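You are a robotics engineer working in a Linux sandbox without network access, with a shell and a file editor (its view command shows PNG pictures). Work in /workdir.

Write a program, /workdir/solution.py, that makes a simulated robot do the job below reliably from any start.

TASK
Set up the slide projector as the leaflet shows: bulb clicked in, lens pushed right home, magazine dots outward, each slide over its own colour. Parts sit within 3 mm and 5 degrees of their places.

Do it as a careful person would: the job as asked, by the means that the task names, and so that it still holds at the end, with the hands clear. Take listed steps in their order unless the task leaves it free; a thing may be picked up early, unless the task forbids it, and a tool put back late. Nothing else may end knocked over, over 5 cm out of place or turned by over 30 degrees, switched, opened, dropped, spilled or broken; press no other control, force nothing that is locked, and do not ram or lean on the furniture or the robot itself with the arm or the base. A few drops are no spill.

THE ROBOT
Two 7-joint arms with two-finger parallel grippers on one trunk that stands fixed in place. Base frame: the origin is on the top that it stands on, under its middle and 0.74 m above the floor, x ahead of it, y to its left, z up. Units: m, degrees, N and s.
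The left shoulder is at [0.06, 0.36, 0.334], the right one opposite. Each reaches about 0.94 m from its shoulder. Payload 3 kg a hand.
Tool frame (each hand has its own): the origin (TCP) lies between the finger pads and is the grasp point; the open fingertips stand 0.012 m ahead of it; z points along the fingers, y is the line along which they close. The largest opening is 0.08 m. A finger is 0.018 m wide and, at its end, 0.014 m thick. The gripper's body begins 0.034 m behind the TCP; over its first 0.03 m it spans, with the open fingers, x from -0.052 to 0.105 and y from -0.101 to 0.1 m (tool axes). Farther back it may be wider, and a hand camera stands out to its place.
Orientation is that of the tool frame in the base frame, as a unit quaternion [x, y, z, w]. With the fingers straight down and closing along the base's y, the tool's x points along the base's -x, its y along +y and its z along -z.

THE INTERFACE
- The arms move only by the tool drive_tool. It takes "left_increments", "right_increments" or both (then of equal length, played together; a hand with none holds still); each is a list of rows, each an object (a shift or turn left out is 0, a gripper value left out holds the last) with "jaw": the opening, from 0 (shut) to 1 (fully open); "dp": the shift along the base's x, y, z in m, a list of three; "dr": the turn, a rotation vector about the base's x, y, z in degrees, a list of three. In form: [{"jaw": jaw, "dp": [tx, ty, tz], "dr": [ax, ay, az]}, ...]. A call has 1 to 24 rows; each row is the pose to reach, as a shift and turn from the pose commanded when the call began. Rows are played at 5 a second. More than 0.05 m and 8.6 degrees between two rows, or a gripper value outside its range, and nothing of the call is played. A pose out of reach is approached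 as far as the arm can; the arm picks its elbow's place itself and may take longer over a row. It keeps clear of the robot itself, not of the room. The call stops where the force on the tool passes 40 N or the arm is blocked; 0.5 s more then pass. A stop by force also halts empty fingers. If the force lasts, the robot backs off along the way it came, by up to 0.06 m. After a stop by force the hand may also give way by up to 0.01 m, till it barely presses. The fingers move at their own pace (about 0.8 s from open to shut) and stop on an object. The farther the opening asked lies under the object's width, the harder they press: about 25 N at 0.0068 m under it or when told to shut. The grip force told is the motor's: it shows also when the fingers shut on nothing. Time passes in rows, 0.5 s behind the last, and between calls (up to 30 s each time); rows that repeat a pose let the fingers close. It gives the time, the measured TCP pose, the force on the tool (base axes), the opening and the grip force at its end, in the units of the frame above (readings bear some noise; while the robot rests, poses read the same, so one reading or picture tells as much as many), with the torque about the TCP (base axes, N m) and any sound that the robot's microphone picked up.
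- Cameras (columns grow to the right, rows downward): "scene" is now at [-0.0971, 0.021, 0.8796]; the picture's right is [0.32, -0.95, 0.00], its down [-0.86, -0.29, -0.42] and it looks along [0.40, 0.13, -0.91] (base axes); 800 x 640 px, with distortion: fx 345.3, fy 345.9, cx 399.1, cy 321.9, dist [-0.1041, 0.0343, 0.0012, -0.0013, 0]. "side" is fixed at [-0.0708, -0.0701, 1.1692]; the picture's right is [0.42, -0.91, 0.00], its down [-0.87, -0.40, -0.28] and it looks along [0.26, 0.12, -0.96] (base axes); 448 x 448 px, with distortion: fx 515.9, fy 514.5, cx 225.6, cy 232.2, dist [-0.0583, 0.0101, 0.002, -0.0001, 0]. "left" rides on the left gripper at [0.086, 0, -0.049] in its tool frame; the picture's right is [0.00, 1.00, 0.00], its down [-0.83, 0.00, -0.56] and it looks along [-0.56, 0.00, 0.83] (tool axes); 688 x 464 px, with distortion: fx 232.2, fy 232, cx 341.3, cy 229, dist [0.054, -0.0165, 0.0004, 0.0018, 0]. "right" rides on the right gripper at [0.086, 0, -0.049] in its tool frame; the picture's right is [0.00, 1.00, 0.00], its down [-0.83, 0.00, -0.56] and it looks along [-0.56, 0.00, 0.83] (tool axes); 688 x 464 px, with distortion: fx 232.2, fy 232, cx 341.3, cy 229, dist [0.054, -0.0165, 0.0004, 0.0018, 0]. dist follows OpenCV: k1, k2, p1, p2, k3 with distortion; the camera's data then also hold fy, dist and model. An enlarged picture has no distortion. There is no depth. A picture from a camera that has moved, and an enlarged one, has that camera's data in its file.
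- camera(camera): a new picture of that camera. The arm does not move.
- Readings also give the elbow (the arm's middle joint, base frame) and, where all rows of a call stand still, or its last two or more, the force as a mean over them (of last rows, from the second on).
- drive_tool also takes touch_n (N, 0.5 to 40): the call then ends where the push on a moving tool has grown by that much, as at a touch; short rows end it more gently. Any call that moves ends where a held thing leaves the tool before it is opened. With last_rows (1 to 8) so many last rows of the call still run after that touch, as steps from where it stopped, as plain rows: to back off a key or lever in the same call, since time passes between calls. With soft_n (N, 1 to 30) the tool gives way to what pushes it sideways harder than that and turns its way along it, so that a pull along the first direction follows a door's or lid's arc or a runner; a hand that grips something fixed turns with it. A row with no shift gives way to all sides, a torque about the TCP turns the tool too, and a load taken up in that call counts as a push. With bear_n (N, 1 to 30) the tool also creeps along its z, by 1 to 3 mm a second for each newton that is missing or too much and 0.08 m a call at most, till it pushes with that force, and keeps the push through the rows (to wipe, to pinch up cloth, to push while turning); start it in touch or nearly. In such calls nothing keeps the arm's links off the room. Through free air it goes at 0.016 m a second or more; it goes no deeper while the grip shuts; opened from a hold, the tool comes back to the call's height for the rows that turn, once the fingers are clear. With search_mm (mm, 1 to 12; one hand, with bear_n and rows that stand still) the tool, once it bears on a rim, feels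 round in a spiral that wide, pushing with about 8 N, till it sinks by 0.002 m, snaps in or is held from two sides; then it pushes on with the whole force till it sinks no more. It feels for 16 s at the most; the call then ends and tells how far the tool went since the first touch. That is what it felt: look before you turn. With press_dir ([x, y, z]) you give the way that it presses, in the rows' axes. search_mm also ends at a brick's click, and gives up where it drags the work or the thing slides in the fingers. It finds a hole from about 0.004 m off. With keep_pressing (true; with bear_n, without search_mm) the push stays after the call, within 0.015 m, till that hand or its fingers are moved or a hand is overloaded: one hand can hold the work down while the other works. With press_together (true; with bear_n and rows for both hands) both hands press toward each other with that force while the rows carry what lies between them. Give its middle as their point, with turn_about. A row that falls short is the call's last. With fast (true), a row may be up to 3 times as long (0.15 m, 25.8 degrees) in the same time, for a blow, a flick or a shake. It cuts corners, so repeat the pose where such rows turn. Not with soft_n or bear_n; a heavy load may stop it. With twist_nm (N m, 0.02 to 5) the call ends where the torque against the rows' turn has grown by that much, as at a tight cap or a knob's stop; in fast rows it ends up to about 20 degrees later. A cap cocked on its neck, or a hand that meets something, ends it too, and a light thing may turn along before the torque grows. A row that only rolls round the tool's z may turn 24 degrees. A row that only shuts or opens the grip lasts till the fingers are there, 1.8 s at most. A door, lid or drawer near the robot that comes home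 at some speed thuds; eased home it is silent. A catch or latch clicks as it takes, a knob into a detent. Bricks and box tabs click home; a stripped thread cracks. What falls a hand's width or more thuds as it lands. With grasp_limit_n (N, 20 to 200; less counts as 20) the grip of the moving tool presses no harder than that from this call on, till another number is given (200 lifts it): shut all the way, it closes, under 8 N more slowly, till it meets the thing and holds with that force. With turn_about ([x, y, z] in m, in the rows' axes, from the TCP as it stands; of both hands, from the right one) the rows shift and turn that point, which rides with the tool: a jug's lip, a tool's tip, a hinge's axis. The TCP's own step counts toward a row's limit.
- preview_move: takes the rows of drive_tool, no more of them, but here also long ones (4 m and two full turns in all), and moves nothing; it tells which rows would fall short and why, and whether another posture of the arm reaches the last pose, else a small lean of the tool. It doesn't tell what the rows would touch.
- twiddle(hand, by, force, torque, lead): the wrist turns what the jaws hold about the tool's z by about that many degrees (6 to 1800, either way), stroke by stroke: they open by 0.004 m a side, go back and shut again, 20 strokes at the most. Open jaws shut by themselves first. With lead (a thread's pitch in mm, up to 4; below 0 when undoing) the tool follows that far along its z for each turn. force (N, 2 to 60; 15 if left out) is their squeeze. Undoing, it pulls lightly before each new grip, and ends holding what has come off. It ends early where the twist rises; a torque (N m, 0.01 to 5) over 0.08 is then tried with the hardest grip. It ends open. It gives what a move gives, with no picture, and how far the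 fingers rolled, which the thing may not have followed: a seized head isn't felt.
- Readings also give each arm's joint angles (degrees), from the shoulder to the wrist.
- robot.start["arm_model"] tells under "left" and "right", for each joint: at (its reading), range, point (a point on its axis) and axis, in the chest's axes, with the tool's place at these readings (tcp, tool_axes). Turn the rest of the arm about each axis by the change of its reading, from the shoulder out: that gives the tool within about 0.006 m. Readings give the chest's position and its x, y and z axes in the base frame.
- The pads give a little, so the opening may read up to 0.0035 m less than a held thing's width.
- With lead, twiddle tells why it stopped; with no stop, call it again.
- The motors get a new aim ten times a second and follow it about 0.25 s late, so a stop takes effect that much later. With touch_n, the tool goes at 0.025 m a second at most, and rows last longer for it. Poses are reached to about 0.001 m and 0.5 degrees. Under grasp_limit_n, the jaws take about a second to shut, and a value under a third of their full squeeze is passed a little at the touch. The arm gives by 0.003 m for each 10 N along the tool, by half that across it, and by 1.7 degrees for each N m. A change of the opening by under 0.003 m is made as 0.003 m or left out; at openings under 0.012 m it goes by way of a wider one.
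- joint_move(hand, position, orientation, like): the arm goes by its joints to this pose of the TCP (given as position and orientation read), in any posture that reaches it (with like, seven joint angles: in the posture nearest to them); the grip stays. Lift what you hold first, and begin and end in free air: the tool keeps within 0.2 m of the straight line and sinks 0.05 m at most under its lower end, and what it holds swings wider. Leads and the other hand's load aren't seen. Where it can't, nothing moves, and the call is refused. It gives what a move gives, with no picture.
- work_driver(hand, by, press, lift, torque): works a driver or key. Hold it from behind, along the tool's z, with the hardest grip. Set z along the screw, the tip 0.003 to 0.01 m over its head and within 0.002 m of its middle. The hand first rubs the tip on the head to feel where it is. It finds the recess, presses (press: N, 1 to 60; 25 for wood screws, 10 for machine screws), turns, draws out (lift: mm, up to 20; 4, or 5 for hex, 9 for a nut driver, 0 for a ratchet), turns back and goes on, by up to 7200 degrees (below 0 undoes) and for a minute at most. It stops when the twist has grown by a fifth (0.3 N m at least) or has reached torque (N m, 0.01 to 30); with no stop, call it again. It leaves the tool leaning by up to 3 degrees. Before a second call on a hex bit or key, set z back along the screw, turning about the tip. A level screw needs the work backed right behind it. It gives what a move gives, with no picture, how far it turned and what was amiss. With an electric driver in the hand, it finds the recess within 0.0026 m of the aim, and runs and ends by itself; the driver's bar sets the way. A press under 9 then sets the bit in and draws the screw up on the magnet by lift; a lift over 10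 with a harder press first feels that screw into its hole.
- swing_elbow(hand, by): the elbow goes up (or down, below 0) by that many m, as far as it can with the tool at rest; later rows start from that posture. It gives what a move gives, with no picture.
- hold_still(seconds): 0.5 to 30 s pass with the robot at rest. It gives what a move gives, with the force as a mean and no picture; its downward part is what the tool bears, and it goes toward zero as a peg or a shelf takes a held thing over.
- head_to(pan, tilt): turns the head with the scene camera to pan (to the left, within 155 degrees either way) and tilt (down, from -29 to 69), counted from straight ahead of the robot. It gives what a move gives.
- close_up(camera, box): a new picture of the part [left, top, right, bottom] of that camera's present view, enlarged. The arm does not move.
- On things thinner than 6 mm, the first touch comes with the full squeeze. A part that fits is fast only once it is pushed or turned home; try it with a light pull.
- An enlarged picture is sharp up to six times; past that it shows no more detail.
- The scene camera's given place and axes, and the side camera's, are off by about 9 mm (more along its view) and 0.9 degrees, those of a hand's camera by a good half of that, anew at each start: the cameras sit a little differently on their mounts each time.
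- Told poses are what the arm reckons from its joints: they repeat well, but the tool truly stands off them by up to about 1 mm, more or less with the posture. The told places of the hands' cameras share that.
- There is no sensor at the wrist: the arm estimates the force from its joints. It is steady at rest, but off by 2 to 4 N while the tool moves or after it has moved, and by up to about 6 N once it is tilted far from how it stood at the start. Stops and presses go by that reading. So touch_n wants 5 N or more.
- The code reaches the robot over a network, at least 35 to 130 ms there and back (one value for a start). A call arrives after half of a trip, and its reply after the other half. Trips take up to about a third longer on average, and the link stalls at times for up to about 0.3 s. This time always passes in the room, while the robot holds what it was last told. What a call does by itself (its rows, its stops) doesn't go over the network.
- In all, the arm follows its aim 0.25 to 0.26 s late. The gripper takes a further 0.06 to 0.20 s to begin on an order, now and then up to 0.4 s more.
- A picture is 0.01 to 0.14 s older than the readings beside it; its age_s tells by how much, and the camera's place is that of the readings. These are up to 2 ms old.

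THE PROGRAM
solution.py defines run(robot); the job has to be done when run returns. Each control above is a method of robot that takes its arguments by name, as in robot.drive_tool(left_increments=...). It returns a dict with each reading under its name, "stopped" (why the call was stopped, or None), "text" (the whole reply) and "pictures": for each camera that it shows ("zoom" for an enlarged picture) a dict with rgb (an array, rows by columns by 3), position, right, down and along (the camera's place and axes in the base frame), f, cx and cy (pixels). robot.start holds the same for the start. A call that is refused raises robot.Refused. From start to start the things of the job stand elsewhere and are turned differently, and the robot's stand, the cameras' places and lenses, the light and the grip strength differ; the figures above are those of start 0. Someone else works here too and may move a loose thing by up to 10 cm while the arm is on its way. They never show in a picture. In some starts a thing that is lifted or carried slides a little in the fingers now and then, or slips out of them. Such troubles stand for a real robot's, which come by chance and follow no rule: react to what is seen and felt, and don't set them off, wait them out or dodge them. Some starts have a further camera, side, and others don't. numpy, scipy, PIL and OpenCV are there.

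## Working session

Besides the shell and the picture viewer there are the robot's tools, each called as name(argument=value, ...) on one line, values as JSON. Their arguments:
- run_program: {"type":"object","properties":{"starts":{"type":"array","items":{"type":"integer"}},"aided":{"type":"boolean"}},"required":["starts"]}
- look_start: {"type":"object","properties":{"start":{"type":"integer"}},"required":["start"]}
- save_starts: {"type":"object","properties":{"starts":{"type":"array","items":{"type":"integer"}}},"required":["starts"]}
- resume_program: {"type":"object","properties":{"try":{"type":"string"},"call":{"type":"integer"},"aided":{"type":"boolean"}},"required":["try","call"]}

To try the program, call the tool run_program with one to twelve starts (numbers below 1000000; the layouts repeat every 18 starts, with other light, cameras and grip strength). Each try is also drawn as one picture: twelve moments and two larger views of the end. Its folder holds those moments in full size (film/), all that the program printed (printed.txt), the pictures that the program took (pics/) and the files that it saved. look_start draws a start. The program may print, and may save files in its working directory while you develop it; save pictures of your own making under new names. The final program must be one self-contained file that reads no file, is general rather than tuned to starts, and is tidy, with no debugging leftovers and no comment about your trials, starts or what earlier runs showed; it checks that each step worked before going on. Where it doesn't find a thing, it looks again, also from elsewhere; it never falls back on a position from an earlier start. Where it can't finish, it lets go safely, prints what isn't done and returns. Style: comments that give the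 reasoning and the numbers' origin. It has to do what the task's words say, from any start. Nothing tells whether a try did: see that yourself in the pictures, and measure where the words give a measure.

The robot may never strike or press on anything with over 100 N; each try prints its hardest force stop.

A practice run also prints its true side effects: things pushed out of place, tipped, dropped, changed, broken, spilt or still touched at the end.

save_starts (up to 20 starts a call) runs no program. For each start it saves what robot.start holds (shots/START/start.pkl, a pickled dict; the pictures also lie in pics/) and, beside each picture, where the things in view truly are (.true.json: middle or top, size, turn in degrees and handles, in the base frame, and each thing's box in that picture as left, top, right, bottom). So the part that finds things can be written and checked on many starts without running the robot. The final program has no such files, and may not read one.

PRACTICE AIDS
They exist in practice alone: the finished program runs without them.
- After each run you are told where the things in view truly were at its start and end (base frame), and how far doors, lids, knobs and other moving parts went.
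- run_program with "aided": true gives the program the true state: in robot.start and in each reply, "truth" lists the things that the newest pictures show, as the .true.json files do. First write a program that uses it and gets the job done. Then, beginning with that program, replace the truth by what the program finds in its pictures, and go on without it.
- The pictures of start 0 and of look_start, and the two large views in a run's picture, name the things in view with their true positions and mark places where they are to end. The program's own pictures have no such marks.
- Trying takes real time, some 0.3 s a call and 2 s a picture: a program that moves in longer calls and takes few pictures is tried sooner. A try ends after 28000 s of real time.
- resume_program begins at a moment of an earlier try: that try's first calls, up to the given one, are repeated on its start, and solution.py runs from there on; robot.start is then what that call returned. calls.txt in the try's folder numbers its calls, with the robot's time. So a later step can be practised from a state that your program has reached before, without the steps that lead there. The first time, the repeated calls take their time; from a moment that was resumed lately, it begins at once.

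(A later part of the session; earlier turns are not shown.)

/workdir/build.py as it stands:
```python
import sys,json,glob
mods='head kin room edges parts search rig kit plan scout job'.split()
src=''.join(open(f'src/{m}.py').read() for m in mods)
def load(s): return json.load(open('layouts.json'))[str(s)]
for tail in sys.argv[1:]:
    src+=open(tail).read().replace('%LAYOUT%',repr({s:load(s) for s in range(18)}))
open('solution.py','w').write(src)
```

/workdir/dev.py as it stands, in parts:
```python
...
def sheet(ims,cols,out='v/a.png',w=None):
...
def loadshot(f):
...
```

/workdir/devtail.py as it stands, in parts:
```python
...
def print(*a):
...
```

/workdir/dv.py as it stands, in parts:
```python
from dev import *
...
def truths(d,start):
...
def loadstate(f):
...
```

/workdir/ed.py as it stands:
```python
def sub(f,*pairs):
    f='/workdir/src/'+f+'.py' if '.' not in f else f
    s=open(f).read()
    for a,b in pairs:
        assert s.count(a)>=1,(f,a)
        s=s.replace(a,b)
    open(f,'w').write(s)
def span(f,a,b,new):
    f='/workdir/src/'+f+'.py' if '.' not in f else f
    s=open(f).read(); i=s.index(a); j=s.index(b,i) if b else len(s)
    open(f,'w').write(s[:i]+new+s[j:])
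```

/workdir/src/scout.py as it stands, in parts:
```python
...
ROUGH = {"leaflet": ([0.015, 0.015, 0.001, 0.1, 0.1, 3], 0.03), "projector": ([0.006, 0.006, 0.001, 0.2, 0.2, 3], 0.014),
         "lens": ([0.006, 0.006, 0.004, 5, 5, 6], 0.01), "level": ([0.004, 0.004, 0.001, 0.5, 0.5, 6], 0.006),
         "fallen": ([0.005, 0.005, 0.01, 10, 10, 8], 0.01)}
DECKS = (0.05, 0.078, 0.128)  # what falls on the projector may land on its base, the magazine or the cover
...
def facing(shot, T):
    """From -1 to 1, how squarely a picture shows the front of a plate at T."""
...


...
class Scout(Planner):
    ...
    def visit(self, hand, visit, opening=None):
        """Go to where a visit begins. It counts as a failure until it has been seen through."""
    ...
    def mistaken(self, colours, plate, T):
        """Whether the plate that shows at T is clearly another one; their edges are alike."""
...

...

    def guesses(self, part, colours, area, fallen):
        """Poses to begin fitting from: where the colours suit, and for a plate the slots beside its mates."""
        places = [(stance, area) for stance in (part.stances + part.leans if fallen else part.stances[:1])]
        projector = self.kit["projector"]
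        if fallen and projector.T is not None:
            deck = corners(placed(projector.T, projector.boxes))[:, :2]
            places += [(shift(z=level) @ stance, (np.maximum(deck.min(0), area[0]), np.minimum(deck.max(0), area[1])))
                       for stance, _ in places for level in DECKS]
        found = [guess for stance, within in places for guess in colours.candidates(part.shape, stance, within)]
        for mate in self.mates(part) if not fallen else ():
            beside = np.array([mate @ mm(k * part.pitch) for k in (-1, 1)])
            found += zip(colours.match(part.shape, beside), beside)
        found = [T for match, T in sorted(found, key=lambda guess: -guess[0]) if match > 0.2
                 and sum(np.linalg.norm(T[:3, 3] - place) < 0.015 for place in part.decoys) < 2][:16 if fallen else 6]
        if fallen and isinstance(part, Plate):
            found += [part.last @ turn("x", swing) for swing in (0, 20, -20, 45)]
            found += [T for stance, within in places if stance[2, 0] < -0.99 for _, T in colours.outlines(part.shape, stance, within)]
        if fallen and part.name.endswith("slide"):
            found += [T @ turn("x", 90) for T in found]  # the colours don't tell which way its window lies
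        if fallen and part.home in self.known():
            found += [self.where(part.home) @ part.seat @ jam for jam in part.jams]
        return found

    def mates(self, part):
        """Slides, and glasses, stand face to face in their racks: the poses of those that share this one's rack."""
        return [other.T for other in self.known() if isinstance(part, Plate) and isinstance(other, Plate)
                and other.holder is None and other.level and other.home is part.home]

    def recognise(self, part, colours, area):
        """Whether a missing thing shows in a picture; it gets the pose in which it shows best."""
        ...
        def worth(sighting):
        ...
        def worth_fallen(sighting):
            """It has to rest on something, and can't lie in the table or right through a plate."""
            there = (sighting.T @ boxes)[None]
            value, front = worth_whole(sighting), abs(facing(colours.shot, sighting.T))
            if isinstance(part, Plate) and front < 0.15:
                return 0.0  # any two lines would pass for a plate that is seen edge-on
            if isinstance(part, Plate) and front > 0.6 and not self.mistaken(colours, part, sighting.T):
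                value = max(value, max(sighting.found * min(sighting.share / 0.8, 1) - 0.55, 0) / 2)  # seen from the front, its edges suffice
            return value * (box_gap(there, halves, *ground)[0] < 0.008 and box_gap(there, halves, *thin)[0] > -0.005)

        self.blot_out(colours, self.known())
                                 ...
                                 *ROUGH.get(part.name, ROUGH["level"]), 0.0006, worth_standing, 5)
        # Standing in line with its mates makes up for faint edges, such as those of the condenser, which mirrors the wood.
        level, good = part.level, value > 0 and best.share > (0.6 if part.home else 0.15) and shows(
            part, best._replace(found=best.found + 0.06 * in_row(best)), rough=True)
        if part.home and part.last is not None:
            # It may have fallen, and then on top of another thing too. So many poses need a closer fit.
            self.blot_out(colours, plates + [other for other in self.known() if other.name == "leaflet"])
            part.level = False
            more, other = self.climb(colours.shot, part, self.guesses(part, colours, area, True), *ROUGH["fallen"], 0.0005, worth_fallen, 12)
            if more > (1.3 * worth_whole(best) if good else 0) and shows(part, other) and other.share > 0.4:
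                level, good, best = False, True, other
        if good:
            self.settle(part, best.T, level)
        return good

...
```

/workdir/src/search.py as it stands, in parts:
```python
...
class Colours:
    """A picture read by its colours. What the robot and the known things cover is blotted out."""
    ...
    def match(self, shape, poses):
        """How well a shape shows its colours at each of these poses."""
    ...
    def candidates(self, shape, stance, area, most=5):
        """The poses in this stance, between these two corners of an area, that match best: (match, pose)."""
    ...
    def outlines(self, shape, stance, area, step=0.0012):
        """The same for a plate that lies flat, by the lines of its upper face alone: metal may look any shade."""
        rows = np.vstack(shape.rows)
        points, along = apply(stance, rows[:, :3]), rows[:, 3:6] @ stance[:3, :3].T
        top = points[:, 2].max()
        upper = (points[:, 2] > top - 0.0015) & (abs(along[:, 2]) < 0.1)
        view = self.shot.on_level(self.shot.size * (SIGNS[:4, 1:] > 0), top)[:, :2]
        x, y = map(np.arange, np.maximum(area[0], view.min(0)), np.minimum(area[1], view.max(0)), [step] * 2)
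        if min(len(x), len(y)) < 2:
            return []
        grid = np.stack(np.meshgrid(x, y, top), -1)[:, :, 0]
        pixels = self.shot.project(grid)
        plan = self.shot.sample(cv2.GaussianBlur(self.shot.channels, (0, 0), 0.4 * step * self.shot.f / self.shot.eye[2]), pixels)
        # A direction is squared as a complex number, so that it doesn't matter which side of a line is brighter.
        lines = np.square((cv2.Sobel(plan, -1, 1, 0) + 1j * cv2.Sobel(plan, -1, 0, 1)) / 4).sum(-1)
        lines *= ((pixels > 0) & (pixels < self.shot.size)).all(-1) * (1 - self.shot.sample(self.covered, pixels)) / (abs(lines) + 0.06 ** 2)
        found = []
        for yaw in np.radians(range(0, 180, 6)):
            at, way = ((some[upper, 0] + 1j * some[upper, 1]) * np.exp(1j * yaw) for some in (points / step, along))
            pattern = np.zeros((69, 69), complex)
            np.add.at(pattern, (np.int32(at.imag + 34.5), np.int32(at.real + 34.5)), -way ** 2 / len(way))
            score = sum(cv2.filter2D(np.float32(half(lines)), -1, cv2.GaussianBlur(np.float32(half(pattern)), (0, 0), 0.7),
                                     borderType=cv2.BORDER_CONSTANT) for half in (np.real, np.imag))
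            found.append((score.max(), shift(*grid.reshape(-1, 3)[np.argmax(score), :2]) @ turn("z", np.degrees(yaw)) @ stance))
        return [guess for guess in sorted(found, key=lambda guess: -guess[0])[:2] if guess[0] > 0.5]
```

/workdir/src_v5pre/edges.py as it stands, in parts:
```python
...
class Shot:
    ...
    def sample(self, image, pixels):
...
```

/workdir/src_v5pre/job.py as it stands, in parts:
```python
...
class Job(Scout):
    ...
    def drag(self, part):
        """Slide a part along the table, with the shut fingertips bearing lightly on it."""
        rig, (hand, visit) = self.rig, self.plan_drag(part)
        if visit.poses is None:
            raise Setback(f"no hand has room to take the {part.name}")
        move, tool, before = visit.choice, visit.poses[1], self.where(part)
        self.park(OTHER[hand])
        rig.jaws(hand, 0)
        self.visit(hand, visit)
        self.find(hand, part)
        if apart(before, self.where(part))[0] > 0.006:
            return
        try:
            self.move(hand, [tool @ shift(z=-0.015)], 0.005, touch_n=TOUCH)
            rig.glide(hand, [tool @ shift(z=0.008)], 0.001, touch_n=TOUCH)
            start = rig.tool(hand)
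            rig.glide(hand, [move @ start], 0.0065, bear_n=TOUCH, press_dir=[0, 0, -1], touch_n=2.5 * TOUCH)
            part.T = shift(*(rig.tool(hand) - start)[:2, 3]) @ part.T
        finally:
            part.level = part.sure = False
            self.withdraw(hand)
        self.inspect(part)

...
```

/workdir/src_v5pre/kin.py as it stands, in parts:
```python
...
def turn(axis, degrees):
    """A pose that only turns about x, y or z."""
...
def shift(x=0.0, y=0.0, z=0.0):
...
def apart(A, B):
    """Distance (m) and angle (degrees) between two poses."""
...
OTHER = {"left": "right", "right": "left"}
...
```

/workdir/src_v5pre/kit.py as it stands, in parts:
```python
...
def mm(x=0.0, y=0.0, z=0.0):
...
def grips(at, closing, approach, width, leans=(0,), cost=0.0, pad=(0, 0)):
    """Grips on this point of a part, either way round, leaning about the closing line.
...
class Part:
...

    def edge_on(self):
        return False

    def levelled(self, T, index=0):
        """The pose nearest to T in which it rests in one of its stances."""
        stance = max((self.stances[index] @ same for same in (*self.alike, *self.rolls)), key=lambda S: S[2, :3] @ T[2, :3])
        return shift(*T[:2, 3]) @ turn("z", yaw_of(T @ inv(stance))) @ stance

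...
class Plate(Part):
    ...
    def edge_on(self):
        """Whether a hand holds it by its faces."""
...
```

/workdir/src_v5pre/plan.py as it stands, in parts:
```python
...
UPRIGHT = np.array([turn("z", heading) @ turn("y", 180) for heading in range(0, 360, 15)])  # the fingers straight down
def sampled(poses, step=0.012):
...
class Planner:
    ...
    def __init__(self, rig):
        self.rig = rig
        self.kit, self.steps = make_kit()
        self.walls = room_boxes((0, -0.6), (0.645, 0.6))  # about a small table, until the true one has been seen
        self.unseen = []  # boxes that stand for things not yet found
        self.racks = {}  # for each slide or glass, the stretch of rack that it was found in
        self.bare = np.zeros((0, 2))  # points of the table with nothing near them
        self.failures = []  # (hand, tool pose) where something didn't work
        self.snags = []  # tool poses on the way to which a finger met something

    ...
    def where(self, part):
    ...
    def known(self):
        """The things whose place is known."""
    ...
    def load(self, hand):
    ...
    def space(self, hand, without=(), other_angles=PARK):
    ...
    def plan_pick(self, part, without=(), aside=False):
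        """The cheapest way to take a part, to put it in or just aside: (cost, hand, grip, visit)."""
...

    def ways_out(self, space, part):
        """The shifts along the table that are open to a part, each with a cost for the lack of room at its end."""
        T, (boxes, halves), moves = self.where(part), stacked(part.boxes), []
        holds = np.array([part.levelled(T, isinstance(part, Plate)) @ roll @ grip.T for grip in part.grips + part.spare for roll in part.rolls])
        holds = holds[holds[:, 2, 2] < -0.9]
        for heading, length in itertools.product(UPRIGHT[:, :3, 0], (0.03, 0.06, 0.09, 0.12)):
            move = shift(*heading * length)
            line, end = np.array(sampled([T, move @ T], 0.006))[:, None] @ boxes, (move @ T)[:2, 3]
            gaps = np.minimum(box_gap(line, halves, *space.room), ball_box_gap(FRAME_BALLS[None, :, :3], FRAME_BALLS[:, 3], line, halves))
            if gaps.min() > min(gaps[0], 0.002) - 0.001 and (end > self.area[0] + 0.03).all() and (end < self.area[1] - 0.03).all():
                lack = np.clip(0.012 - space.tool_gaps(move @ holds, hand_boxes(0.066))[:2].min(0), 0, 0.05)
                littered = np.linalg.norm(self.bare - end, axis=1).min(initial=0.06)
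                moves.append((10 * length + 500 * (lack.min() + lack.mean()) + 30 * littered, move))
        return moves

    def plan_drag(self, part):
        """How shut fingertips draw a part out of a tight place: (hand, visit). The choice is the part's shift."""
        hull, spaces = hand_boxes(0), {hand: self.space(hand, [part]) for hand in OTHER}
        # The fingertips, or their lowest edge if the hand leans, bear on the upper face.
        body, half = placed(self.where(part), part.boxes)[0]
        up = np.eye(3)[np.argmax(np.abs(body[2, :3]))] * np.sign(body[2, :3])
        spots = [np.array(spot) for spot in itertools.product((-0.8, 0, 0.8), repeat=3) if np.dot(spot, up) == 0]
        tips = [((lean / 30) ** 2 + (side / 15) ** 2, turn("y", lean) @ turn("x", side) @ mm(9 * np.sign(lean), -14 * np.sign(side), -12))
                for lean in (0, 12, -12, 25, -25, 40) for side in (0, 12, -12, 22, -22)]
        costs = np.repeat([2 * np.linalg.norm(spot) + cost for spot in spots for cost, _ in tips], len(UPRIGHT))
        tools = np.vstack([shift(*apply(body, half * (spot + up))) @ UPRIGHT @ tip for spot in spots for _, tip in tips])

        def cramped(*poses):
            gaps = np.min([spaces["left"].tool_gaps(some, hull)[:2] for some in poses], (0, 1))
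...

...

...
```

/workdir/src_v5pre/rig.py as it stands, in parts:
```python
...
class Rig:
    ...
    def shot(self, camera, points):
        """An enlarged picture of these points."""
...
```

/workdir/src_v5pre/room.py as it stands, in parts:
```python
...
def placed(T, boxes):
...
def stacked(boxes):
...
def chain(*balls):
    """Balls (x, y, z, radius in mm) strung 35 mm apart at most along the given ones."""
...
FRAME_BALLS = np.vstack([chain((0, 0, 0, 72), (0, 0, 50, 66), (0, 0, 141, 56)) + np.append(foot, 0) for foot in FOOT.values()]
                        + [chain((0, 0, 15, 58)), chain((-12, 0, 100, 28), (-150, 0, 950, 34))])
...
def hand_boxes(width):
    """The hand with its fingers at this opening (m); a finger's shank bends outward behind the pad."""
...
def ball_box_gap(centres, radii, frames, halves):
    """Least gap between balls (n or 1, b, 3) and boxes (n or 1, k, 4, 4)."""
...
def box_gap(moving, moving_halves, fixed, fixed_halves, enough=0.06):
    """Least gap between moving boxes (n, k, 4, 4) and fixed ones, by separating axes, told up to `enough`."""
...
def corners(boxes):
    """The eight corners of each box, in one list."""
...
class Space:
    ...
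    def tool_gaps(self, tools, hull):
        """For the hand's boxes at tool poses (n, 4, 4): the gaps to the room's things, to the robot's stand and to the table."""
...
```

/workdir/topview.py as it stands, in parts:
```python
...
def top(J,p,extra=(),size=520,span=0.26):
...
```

```bash
cd /workdir && cat > t69.py <<'E'
from dv import *
import multiprocessing as mp
C=pickle.load(open('cache/fallen.pkl','rb'))
def one(k):
    f,st,tr=C[k]; shot,D=loadshot(f); J=loadstate(st); p=J.kit[D['part']]
    if p.T is not None: p.last=J.where(p)
    p.T=p.holder=None; p.decoys=[]; p.grip=p.grips[0]
    for o in J.kit.values():
        if o.holder in OTHER: o.T=o.holder=None
    log=[]; col=Colours(shot); cl=J.climb
    def climb(shot,part,starts,spread,reach,blur,worth,rounds,axes=None):
        r=cl(shot,part,starts,spread,reach,blur,worth,rounds,axes)
        if rounds==12:
            near=[T for T in starts if np.linalg.norm(T[:3,3]-tr)<0.014]
            log.append('best w%.3f f%.2f s%.2f e%.0f near %d'%(r[0],r[1].found,r[1].share,1000*np.linalg.norm(r[1].T[:3,3]-tr) if r[0] else -1,len(near)))
            if near:
                q=cl(shot,part,near,spread,reach,blur,lambda s:s.found,6,axes)[1]
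                log.append('| true w%.3f f%.2f s%.2f e%.0f front %.2f mist %s %s'%(worth(q),q.found,q.share,1000*np.linalg.norm(q.T[:3,3]-tr),facing(shot,q.T),J.mistaken(col,p,q.T),{o.name:round(col.match(o.shape,q.T[None])[0],2) for o in J.steps[1:3]}))
        return r
    J.climb=climb
    ok=J.recognise(p,col,J.area)
    return '%d %s %s '%(k,f[5:8]+f[14:22],ok)+' '.join(log)
if __name__=='__main__':
    with mp.Pool(2) as P: print('\n'.join(P.map(one,[int(a) for a in sys.argv[1:]],1)))
E
OMP_NUM_THREADS=1 python3 t69.py 17 23 24 30 31 32 44 46 47 48 50 51 53 55 57 60
```

```text
17 046242/f007 True best w0.171 f0.56 s0.81 e32 near 3 | true w0.149 f0.58 s0.82 e20 front -0.80 mist False {'condenser': np.float64(0.8), 'heat filter': np.float64(0.02)}
23 046242/f022 True best w0.049 f0.89 s0.22 e92 near 2 | true w0.000 f0.70 s0.98 e10 front -0.92 mist False {'condenser': np.float64(0.54), 'heat filter': np.float64(0.04)}
24 046242/f026 True best w0.406 f0.76 s1.00 e3 near 3 | true w0.380 f0.76 s1.00 e2 front -0.89 mist False {'condenser': np.float64(0.94), 'heat filter': np.float64(0.02)}
30 046246/f005 False best w0.007 f0.35 s0.98 e217 near 2 | true w0.000 f0.72 s1.00 e17 front -0.96 mist False {'condenser': np.float64(0.14), 'heat filter': np.float64(0.01)}
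31 046246/f007 False best w0.014 f0.54 s0.38 e75 near 0
32 046246/f010 True best w0.041 f0.89 s0.21 e236 near 2 | true w0.000 f0.62 s1.00 e15 front -0.81 mist False {'condenser': np.float64(0.05), 'heat filter': np.float64(0.01)}
44 049243/f076 False best w0.038 f0.42 s0.90 e83 near 0
46 049243/f082 False best w0.020 f0.59 s0.34 e228 near 0
47 049243/f084 False best w0.031 f0.33 s1.00 e623 near 0
48 049243/f087 False best w0.047 f0.92 s0.18 e166 near 0
50 049243/f091 True best w0.184 f0.77 s0.85 e3 near 1 | true w0.166 f0.81 s0.85 e0 front -0.96 mist False {'condenser': np.float64(0.61), 'heat filter': np.float64(0.1)}
51 049243/f094 True best w0.169 f0.82 s0.82 e1 near 1 | true w0.170 f0.83 s0.82 e1 front -0.98 mist False {'condenser': np.float64(0.6), 'heat filter': np.float64(0.11)}
53 050250/f023 False best w0.076 f0.42 s0.95 e16 near 3 | true w0.000 f0.64 s0.99 e27 front -0.82 mist False {'condenser': np.float64(0.61), 'heat filter': np.float64(0.03)}
55 050250/f027 True best w0.206 f0.69 s0.94 e1 near 3 | true w0.164 f0.72 s0.87 e5 front -0.88 mist False {'condenser': np.float64(0.82), 'heat filter': np.float64(0.02)}
57 050251/f004 False best w0.081 f0.54 s0.69 e12 near 3 | true w0.044 f0.65 s0.31 e18 front -0.87 mist False {'condenser': np.float64(0.64), 'heat filter': np.float64(0.04)}
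60 050251/f010 True best w0.143 f0.61 s0.97 e2 near 3 | true w0.017 f0.71 s0.19 e21 front -0.91 mist False {'condenser': np.float64(0.51), 'heat filter': np.float64(0.04)}
```

```bash
cd /workdir && cat > e7.py <<'E'
from ed import *
sub('search',(''' * (1 - self.shot.sample(self.covered, pixels)) / (abs(lines)''',''' / (abs(lines)'''))
span('scout','    def guesses(self','    def mates(self','''    def places(self, stances, area):
        """Each stance with the area in which to seek it, on the table and on top of the projector."""
        places, projector = [(stance, area) for stance in stances], self.kit["projector"]
        if projector.T is not None:
            deck = corners(placed(projector.T, projector.boxes))[:, :2]
            places += [(shift(z=level) @ stance, (np.maximum(deck.min(0), area[0]), np.minimum(deck.max(0), area[1])))
                       for stance in stances for level in DECKS]
        return places

    def guesses(self, part, colours, area, fallen):
        """Poses to begin fitting from: where the colours suit, and for a plate the slots beside its mates."""
        places = self.places(part.stances + part.leans, area) if fallen else [(part.stances[0], area)]
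        found = [guess for stance, within in places for guess in colours.candidates(part.shape, stance, within)]
        for mate in self.mates(part) if not fallen else ():
            beside = np.array([mate @ mm(k * part.pitch) for k in (-1, 1)])
            found += zip(colours.match(part.shape, beside), beside)
        found = [T for match, T in sorted(found, key=lambda guess: -guess[0]) if match > 0.2 and not part.is_decoy(T)]
        found = found[:16 if fallen else 6]
        if fallen and isinstance(part, Plate):
            found += [part.last @ turn("x", swing) for swing in (0, 20, -20, 45)]
        if fallen and part.name.endswith("slide"):
            found += [T @ turn("x", 90) for T in found]  # the colours don't tell which way its window lies
        if fallen and part.home in self.known():
            found += [self.where(part.home) @ part.seat @ jam for jam in part.jams]
        return found

''')
sub('scout',('''            return value * (box_gap(there, halves, *ground)[0] < 0.008 and box_gap(there, halves, *thin)[0] > -0.005)
''','''            doubt = 0.005 + 0.015 * apart(colours.shot.pose, sighting.T)[0] ** 2  # a picture tells depth worse from afar
            return value * (box_gap(there, halves, *ground)[0] < doubt + 0.002 and box_gap(there, halves, *thin)[0] > -doubt)
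'''),
('''            more, other = self.climb(colours.shot, part, self.guesses(part, colours, area, True), *ROUGH["fallen"], 0.0005, worth_fallen, 12)
''','''            flat = [T for place in self.places(part.stances[1:2], area) if isinstance(part, Plate)
                    for T in colours.outlines(part.shape, *place) if not part.is_decoy(T)]
            more, other = max(self.climb(colours.shot, part, flat, *ROUGH["level"], 0.0005, worth_fallen, 2),
                              self.climb(colours.shot, part, flat * 2 + self.guesses(part, colours, area, True), *ROUGH["fallen"],
                                         0.0005, worth_fallen, 12), key=lambda chain: chain[0])
'''))
sub('search',('''        return [guess for guess in sorted(found, key=lambda guess: -guess[0])[:2] if guess[0] > 0.5]''','''        return [T for score, T in sorted(found, key=lambda guess: -guess[0])[:2] if score > 0.5]  # chance gives up to a half'''),
('"""The same for a plate that lies flat, by the lines of its upper face alone: metal may look any shade."""','"""Poses for a plate that lies flat, by the lines of its upper face alone, since metal may look any shade."""'))
sub('kit',('''    def edge_on(self):
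        return False
''','''    def edge_on(self):
        return False

    def is_decoy(self, T):
        """Whether it has been sought in vain at this place twice."""
        return sum(np.linalg.norm(T[:3, 3] - place) < 0.015 for place in self.decoys) >= 2
'''))
E
python3 e7.py && time OMP_NUM_THREADS=1 python3 t66.py 'condenser|white' '046_*' '049_*' '050_*'
```

```text
94
head 11 right 5 near 3 wrong 0 none 3 t 15.0
hand 59 right 38 near 4 wrong 2 none 15 t 9.0
046239/f007 nan; 046239/f008 nan; 046239/f028 nan; 046239/f029 385; 046239/f039 nan; 046239/f105 nan; 046239/f111 90; 046242/f007H 11; 046242/f012 10; 046243/f005H nan; 046243/f006 nan; 046243/f008 nan; 046243/f014 nan; 046243/f016 nan; 046246/f005H 17; 046246/f007 nan; 046246/f010 15; 049243/f018 nan; 049243/f020 24; 049243/f022 nan; 049243/f024 nan; 049243/f025H nan; 049243/f027 nan; 049243/f029 11; 049243/f030 nan; 050250/f023H 10; 050251/f004H nan
real	6m13.631s
user	12m5.765s
sys	0m2.370s
```

```bash
cd /workdir && grep -n "drag\|TRULY\|DROP\|BEAR\|Setback\|plan_pick" runs/050_start255/log.txt | cut -c1-170 | head -50; ls runs/050_start255/s*.pkl; cat topview.py | head -40
```

```text
11:   plan_pick -> condenser 11.7 left grip w10 c4.0 visit 5.7 [ 54.   5. -71. 161.  17.  66.   1.]
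27:   plan_pick -> heat filter 7.51 right grip w52 c0.6 visit 2.3 [ 51.  34.  24. 114.  34.  19.  95.]
32:  DROP heat filter [509. 194. 278.]
34:Setback: dropped on purpose.
46:   plan_pick -> heat filter inf None None None
48:  drag heat filter t 138 real 177
53:      ! TRULY MOVED heat filter [-25.  15.   0.] between 179.2 181.0 drive_tool
54:      > BEAR left [0.4923, 0.2134, 0.0174] [0.1, -0.6, 9.6] 5 [-0.026  0.015 -0.   ]
59:   plan_pick -> heat filter inf None None None
61:  drag heat filter t 189 real 262
65:      ! TRULY MOVED heat filter [ 1. 28.  0.] between 224.7 226.4 drive_tool
66:      > BEAR left [0.5037, 0.232, 0.019] [-0.7, -1.0, 9.9] 5 [ 0.    0.03 -0.  ]
71:   plan_pick -> heat filter inf None None None
73:  drag heat filter t 233 real 334
77:      ! TRULY MOVED heat filter [  9. -28.   0.] between 267.1 268.9 drive_tool
78:      > BEAR left [0.5179, 0.2034, 0.0175] [-1.2, 3.5, 7.7] 5 [ 0.008 -0.029 -0.   ]
83:   plan_pick -> heat filter 23.9 left grip w52 c8.0 visit 5.5 [ 18.  15.   1. 142.  -0.  23. -12.]
91:  DROP heat filter [466. 105. 204.]
92:Setback: dropped on purpose.
104:   plan_pick -> heat filter inf None None None
106:  drag heat filter t 334 real 478
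111:      ! TRULY MOVED heat filter [-7. 28.  0.] between 371.6 373.4 drive_tool
112:      > BEAR left [0.4761, 0.1674, 0.0212] [0.7, -1.8, 6.7] 5 [-0.008  0.029 -0.   ]
118:   plan_pick -> heat filter inf None None None
120:  drag heat filter t 390 real 541
124:      ! TRULY MOVED heat filter [ -6. -29.   0.] between 432.0 433.8 drive_tool
125:      > BEAR left [0.4895, 0.1349, 0.0189] [-0.2, 2.2, 10.0] 5 [-0.008 -0.029 -0.   ]
130:   plan_pick -> heat filter inf None None None
132:  drag heat filter t 447 real 598
137:      ! TRULY MOVED heat filter [ 1. 59.  0.] between 489.7 492.7 drive_tool
138:      > BEAR left [0.4845, 0.1854, 0.0213] [0.1, -0.4, 7.3] 10 [ 0.    0.06 -0.  ]
143:   plan_pick -> heat filter inf None None None
145:  drag heat filter t 499 real 646
149:      ! TRULY MOVED heat filter [  1. -29.   0.] between 528.9 530.7 drive_tool
150:      > BEAR left [0.4854, 0.154, 0.0213] [-0.4, 2.5, 8.0] 5 [ 0.   -0.03 -0.  ]
156:   plan_pick -> heat filter inf None None None
158:  drag heat filter t 538 real 689
162:      ! TRULY MOVED heat filter [ 2. 28.  0.] between 580.2 582.0 drive_tool
163:      > BEAR right [0.4852, 0.1845, 0.0212] [0.8, -3.5, 7.3] 5 [ 0.    0.03 -0.  ]
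169:   plan_pick -> heat filter inf None None None
171:  drag heat filter t 589 real 740
175:      ! TRULY MOVED heat filter [  0. -58.   0.] between 624.4 627.4 drive_tool
176:      > BEAR right [0.4856, 0.1274, 0.0211] [-1.2, 1.7, 9.7] 10 [ 0.   -0.06 -0.  ]
181:Setback: no hand gets at the heat filter.
188:   plan_pick -> heat filter inf None None None
190:  drag heat filter t 651 real 796
194:      ! TRULY MOVED heat filter [-6. 28.  0.] between 685.5 687.3 drive_tool
195:      > BEAR right [0.4784, 0.1557, 0.0212] [1.0, -3.0, 7.2] 5 [-0.008  0.029 -0.   ]
200:   plan_pick -> heat filter inf None None None
202:  drag heat filter t 695 real 832
runs/050_start255/s003.pkl
runs/050_start255/s010.pkl
runs/050_start255/s034.pkl
runs/050_start255/s072.pkl
runs/050_start255/s103.pkl
runs/050_start255/s136.pkl
from dv import *
def top(J,p,extra=(),size=520,span=0.26):
    c=J.where(p)[:2,3]; im=np.full((size,size,3),255,np.uint8); k=size/2/span
    px=lambda P:np.int32(np.stack([size/2-(P[...,1]-c[1])*k,size/2-(P[...,0]-c[0])*k],-1))
    def dr(b,col,fill=False):
        P=apply(b[0],SIGNS*b[1]); h=cv2.convexHull(px(P))
        if fill: cv2.fillConvexPoly(im,h,col)
        else: cv2.polylines(im,[h],True,col,1)
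    for b in J.bare: cv2.circle(im,tuple(px(b)),1,(0,180,0),-1)
    for b in sorted(J.boxes([p])+FRAME_BOXES,key=lambda b:apply(b[0],SIGNS*b[1])[:,2].max()):
        z=apply(b[0],SIGNS*b[1])[:,2].max(); g=int(max(230-z*1200,60))
        dr(b,(g,g,g),True); dr(b,(0,0,0))
    for b in FRAME_BALLS:
        if b[2]<0.1: cv2.circle(im,tuple(px(b[:3])),int(b[3]*k),(0,0,0),1)
    for b in KEEP_OUT: cv2.circle(im,tuple(px(b[:3])),int(b[3]*k),(255,0,255),1)
    for b in placed(J.where(p),p.boxes): dr(b,(0,0,255))
    for b in extra: dr(b,(255,0,0))
    return im
```

```bash
cd /workdir && cat > t70.py <<'E'
from topview import *
import io,contextlib
def sim(f,name,n=6):
    J=loadstate(f); p=J.kit[name]; p.holder=None; ims=[]; out=[]
    for i in range(n):
        t=time.time(); r=J.plan_pick(p)
        if r[1]: out.append('pick %.1f'%r[0]); break
        hand,v=J.plan_drag(p)
        if v.poses is None: out.append('stuck'); break
        ims.append(top(J,p,placed(v.choice@J.where(p),p.boxes),400)); out.append('%s(%.0fs)'%((v.choice[:2,3]*1000).round(),time.time()-t))
        if hasattr(p,'dead_ends'): p.dead_ends.append(p.T[:3,3])
        p.T=v.choice@p.T
    print(f,out); return ims
if __name__=='__main__':
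    ims=[]
    for a in sys.argv[1:]:
        f,n=a.split(':'); ims+=sim('runs/'+f,n)[:3]
    sheet(ims,4)
E
OMP_NUM_THREADS=1 python3 t70.py "050_start255/s034.pkl:heat filter"; grep -n "drag" runs/04[6-9]*/log.txt runs/050*/log.txt | awk -F: '{print $1}' | uniq -c
```

```text
runs/050_start255/s034.pkl ['stuck']
      2 runs/048_start246/log.txt
      4 runs/049_start243/log.txt
      8 runs/050_start250/log.txt
     12 runs/050_start252/log.txt
      1 runs/050_start253/log.txt
      2 runs/050_start254/log.txt
     24 runs/050_start255/log.txtTraceback (most recent call last):
  File "/workdir/t70.py", line 18, in <module>
    sheet(ims,4)
    ~~~~~^^^^^^^
  File "/workdir/dev.py", line 15, in sheet
    h=max(i.shape[0] for i in ims);w=max(i.shape[1] for i in ims)
ValueError: max() iterable argument is empty
```

View /workdir/v/a.png

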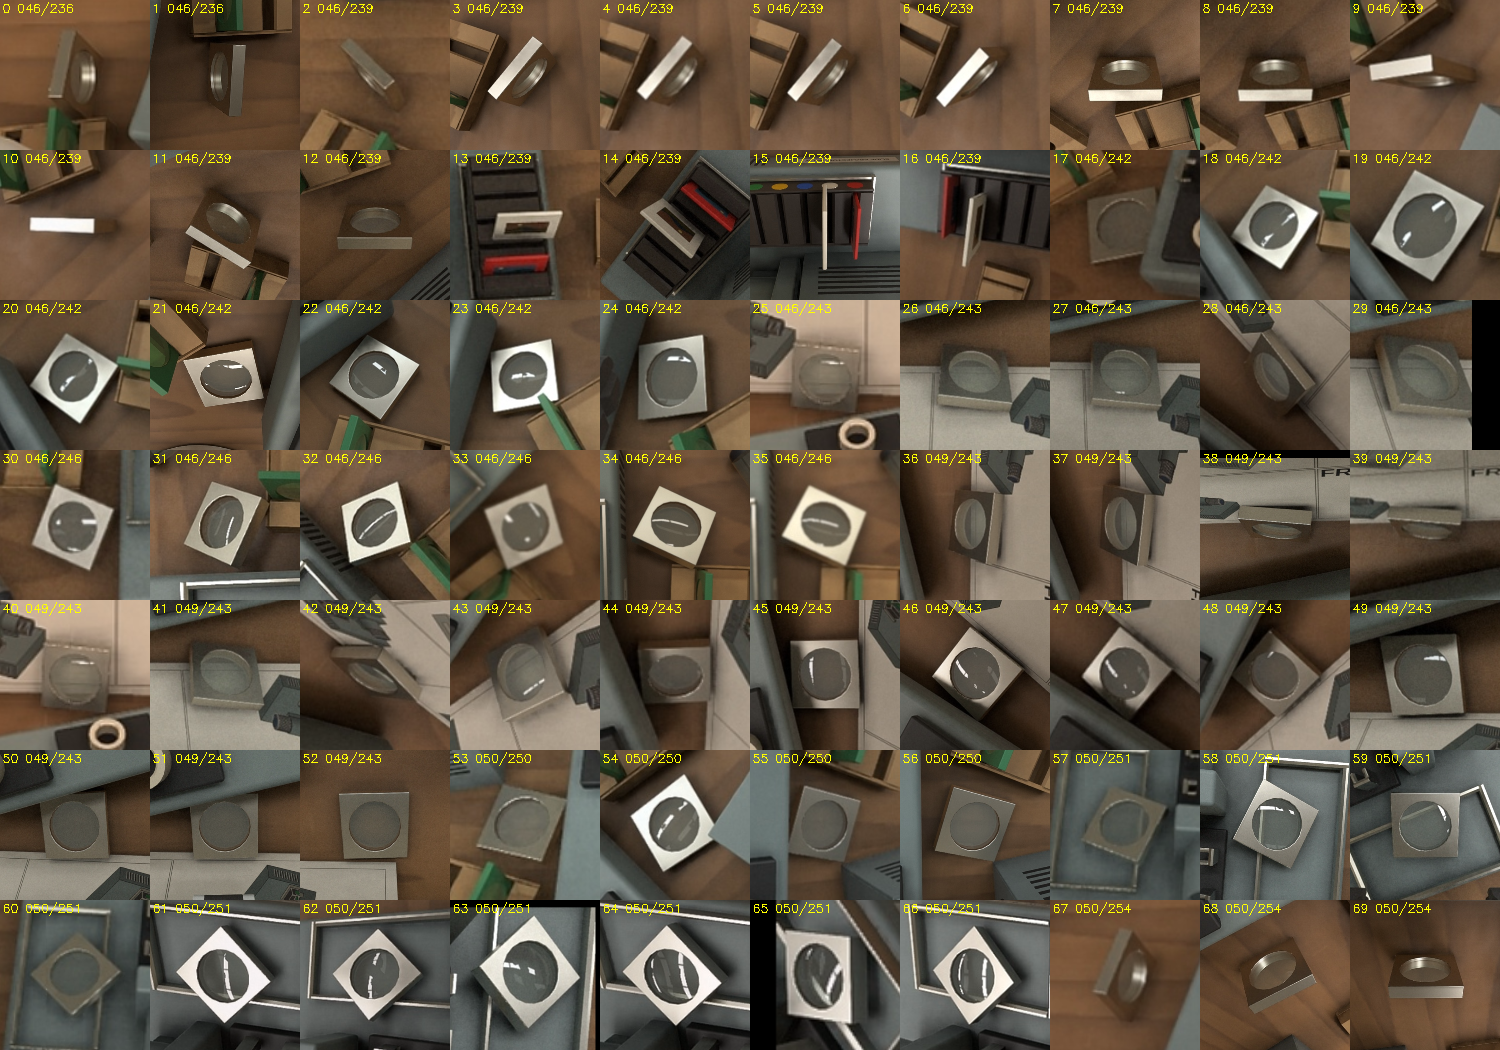

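```bash
cd /workdir && OMP_NUM_THREADS=1 python3 t70.py "050_start255/s072.pkl:heat filter" && ls runs/050_start25[02]/s*.pkl | tr '\n' ' '; grep -n "Setback\|drag" runs/050_start25[02]/log.txt | cut -c1-110 | head -40
```

```text
runs/050_start255/s072.pkl ['[-8. 29.](10s)', '[ 8. 29.](11s)', '[ 8. 29.](9s)', '[ -8. -29.](7s)', '[ 8. 29.](7s)', '[ -8. -29.](11s)']
runs/050_start250/s005.pkl runs/050_start250/s007.pkl runs/050_start250/s012.pkl runs/050_start250/s021.pkl runs/050_start250/s031.pkl runs/050_start250/s035.pkl runs/050_start250/s039.pkl runs/050_start250/s043.pkl runs/050_start250/s047.pkl runs/050_start250/s051.pkl runs/050_start250/s055.pkl runs/050_start250/s059.pkl runs/050_start252/s002.pkl runs/050_start252/s003.pkl runs/050_start252/s004.pkl runs/050_start252/s005.pkl runs/050_start252/s006.pkl runs/050_start252/s007.pkl runs/050_start252/s008.pkl runs/050_start252/s009.pkl runs/050_start252/s010.pkl runs/050_start250/log.txt:18:Setback: something is in the way of the fingers at the condenser.
runs/050_start250/log.txt:33:Setback: dropped on purpose.
runs/050_start250/log.txt:46:Setback: the condenser isn't where it was.
runs/050_start250/log.txt:67:Setback: dropped on purpose.
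runs/050_start250/log.txt:90:  drag condenser t 272 real 420
runs/050_start250/log.txt:91:Setback: no hand has room to take the condenser.
runs/050_start250/log.txt:105:  drag condenser t 309 real 470
runs/050_start250/log.txt:106:Setback: no hand has room to take the condenser.
runs/050_start250/log.txt:120:  drag condenser t 345 real 516
runs/050_start250/log.txt:121:Setback: no hand has room to take the condenser.
runs/050_start250/log.txt:135:  drag condenser t 378 real 564
runs/050_start250/log.txt:136:Setback: no hand has room to take the condenser.
runs/050_start250/log.txt:150:  drag condenser t 413 real 606
runs/050_start250/log.txt:151:Setback: no hand has room to take the condenser.
runs/050_start250/log.txt:165:  drag condenser t 445 real 646
runs/050_start250/log.txt:166:Setback: no hand has room to take the condenser.
runs/050_start250/log.txt:180:  drag condenser t 477 real 684
runs/050_start250/log.txt:181:Setback: no hand has room to take the condenser.
runs/050_start250/log.txt:195:  drag condenser t 510 real 732
runs/050_start250/log.txt:196:Setback: no hand has room to take the condenser.
runs/050_start252/log.txt:16:  drag condenser t 45 real 75
runs/050_start252/log.txt:17:Setback: no hand has room to take the condenser.
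runs/050_start252/log.txt:26:  drag condenser t 76 real 129
runs/050_start252/log.txt:27:Setback: no hand has room to take the condenser.
runs/050_start252/log.txt:37:  drag condenser t 76 real 191
runs/050_start252/log.txt:38:Setback: no hand has room to take the condenser.
runs/050_start252/log.txt:48:  drag condenser t 76 real 273
runs/050_start252/log.txt:49:Setback: no hand has room to take the condenser.
runs/050_start252/log.txt:59:  drag condenser t 76 real 356
runs/050_start252/log.txt:60:Setback: no hand has room to take the condenser.
runs/050_start252/log.txt:70:  drag condenser t 76 real 427
runs/050_start252/log.txt:71:Setback: no hand has room to take the condenser.
runs/050_start252/log.txt:80:  drag condenser t 76 real 493
runs/050_start252/log.txt:81:Setback: no hand has room to take the condenser.
runs/050_start252/log.txt:90:  drag condenser t 76 real 555
runs/050_start252/log.txt:91:Setback: no hand has room to take the condenser.
runs/050_start252/log.txt:101:  drag condenser t 76 real 612
runs/050_start252/log.txt:102:Setback: no hand has room to take the condenser.
runs/050_start252/log.txt:112:  drag condenser t 76 real 656
runs/050_start252/log.txt:113:Setback: no hand has room to take the condenser.
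```

View /workdir/v/a.png

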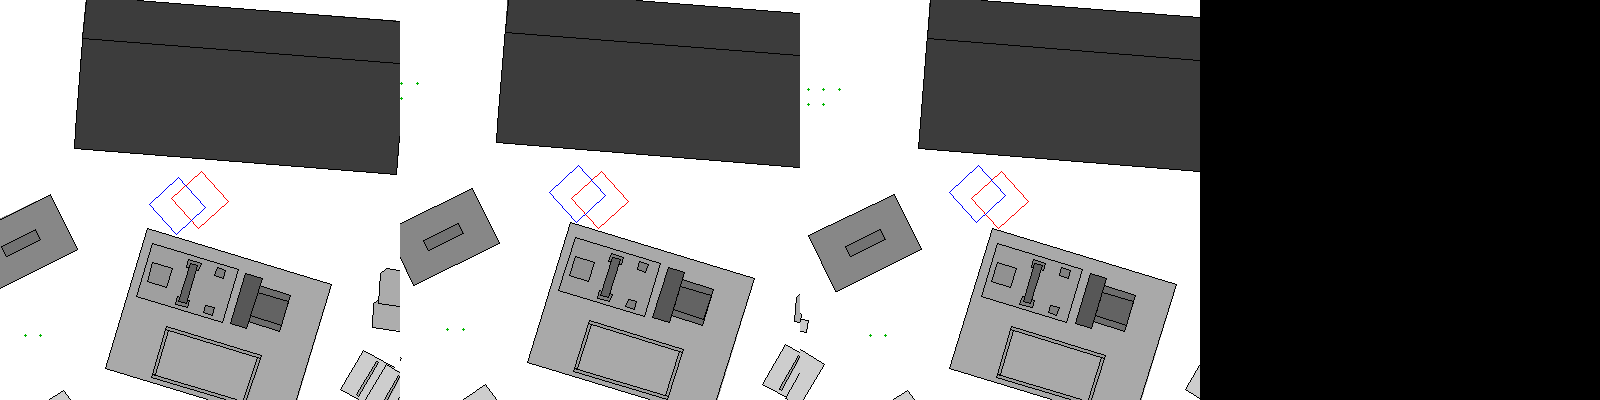

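```bash
cd /workdir && cat > e7.py <<'E'
from ed import *
span('plan','    def ways_out(self','    def plan_drag(self','''    def ways_out(self, space, part):
        """The shifts along the table that are open to a part, each with a cost for the lack of room at its end."""
        T, (boxes, halves), moves = self.where(part), stacked(part.boxes), []
        resting = part.levelled(T, isinstance(part, Plate))
        holds = np.array([resting @ roll @ grip.T for grip in part.grips + part.spare for roll in part.rolls])
        holds = holds[holds[:, 2, 2] < -0.9]
        for heading, length in itertools.product(UPRIGHT[:, :3, 0], (0.03, 0.06, 0.09, 0.13, 0.18)):
            move = shift(*heading * length)
            line, end = np.array(sampled([T, move @ T], 0.006))[:, None] @ boxes, (move @ T)[:2, 3]
            gaps = np.minimum(box_gap(line, halves, *space.room), ball_box_gap(FRAME_BALLS[None, :, :3], FRAME_BALLS[:, 3], line, halves))
            if gaps.min() > min(gaps[0], 0.002) - 0.001 and (end > self.area[0] + 0.03).all() and (end < self.area[1] - 0.03).all():
                lack = np.clip(0.012 - space.tool_gaps(move @ holds, hand_boxes(0.066))[:2].min(0), 0, 0.05)
                littered = np.linalg.norm(self.bare - end, axis=1).min(initial=0.06)
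                tried = sum(np.linalg.norm(place - end) < 0.035 for place in self.dead_ends)
                moves.append((10 * length + 500 * (lack.min() + lack.mean()) + 10 * (lack.min() > 0.008) + 30 * littered + 6 * tried, move))
        return moves

''')
sub('plan',('''        self.snags = []''','''        self.dead_ends = []  # places where no hand had room to take a part
        self.snags = []'''))
sub('job',('''        move, tool, before = visit.choice, visit.poses[1], self.where(part)
''','''        move, tool, before = visit.choice, visit.poses[1], self.where(part)
        self.dead_ends.append(before[:2, 3])
'''))
E
python3 e7.py; sed -i "s/if hasattr(p,'dead_ends'): p.dead_ends.append(p.T\[:3,3\])/J.dead_ends.append(p.T[:2,3])/" t70.py; OMP_NUM_THREADS=1 python3 t70.py "050_start255/s072.pkl:heat filter" "050_start255/s103.pkl:heat filter" "050_start250/s035.pkl:condenser" "050_start252/s003.pkl:condenser" "046_start246/s013.pkl:condenser"
```

```text
runs/050_start255/s072.pkl ['[ -47. -174.](7s)', 'pick 20.7']
runs/050_start255/s103.pkl ['[-15.  26.](8s)', '[21. 21.](10s)', '[-23. -87.](11s)', '[ -47. -174.](10s)', 'pick 29.3']
runs/050_start250/s035.pkl ['stuck']
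runs/050_start252/s003.pkl ['stuck']
runs/046_start246/s013.pkl ['[-130.    0.](12s)', 'pick 34.8']
```

```bash
cd /workdir && python3 build.py devtail.py && python3 -c "import ast;ast.parse(open('solution.py').read())" && wc solution.py && cat summ.py | head -30
```

```text
  2738  20134 154643 solution.py
import pickle,json,glob,sys
import numpy as np
for s in map(int,sys.argv[1:]):
    d=pickle.load(open(f'shots/{s}/start.pkl','rb'))
    th={}
    for f in glob.glob(f'shots/{s}/pics/*.true.json'):
        for t in json.load(open(f))['things']: th[t['name']]=t
    print('==',s,list(d['pictures']),'L',d['left_position'],d['left_orientation'],'R',d['right_position'],d['right_orientation'],d['head pan, tilt'],d['chest position'])
    print('   sh',d['arm_model']['left']['point'][0],d['arm_model']['right']['point'][0], 'cam',d['pictures']['scene']['position'],d['pictures']['scene']['f'],d['pictures']['scene']['rgb'].shape,d['pictures']['left']['f'],d['pictures']['left']['rgb'].shape)
    for n,t in th.items():
        print('   %-18s'%n,t['centre'],t['size'],t['yaw'],t['tilt'],t['foot_top_z'],{k:v for k,v in t.items() if k not in('name','centre','size','yaw','tilt','foot_top_z','box')} or '')
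```

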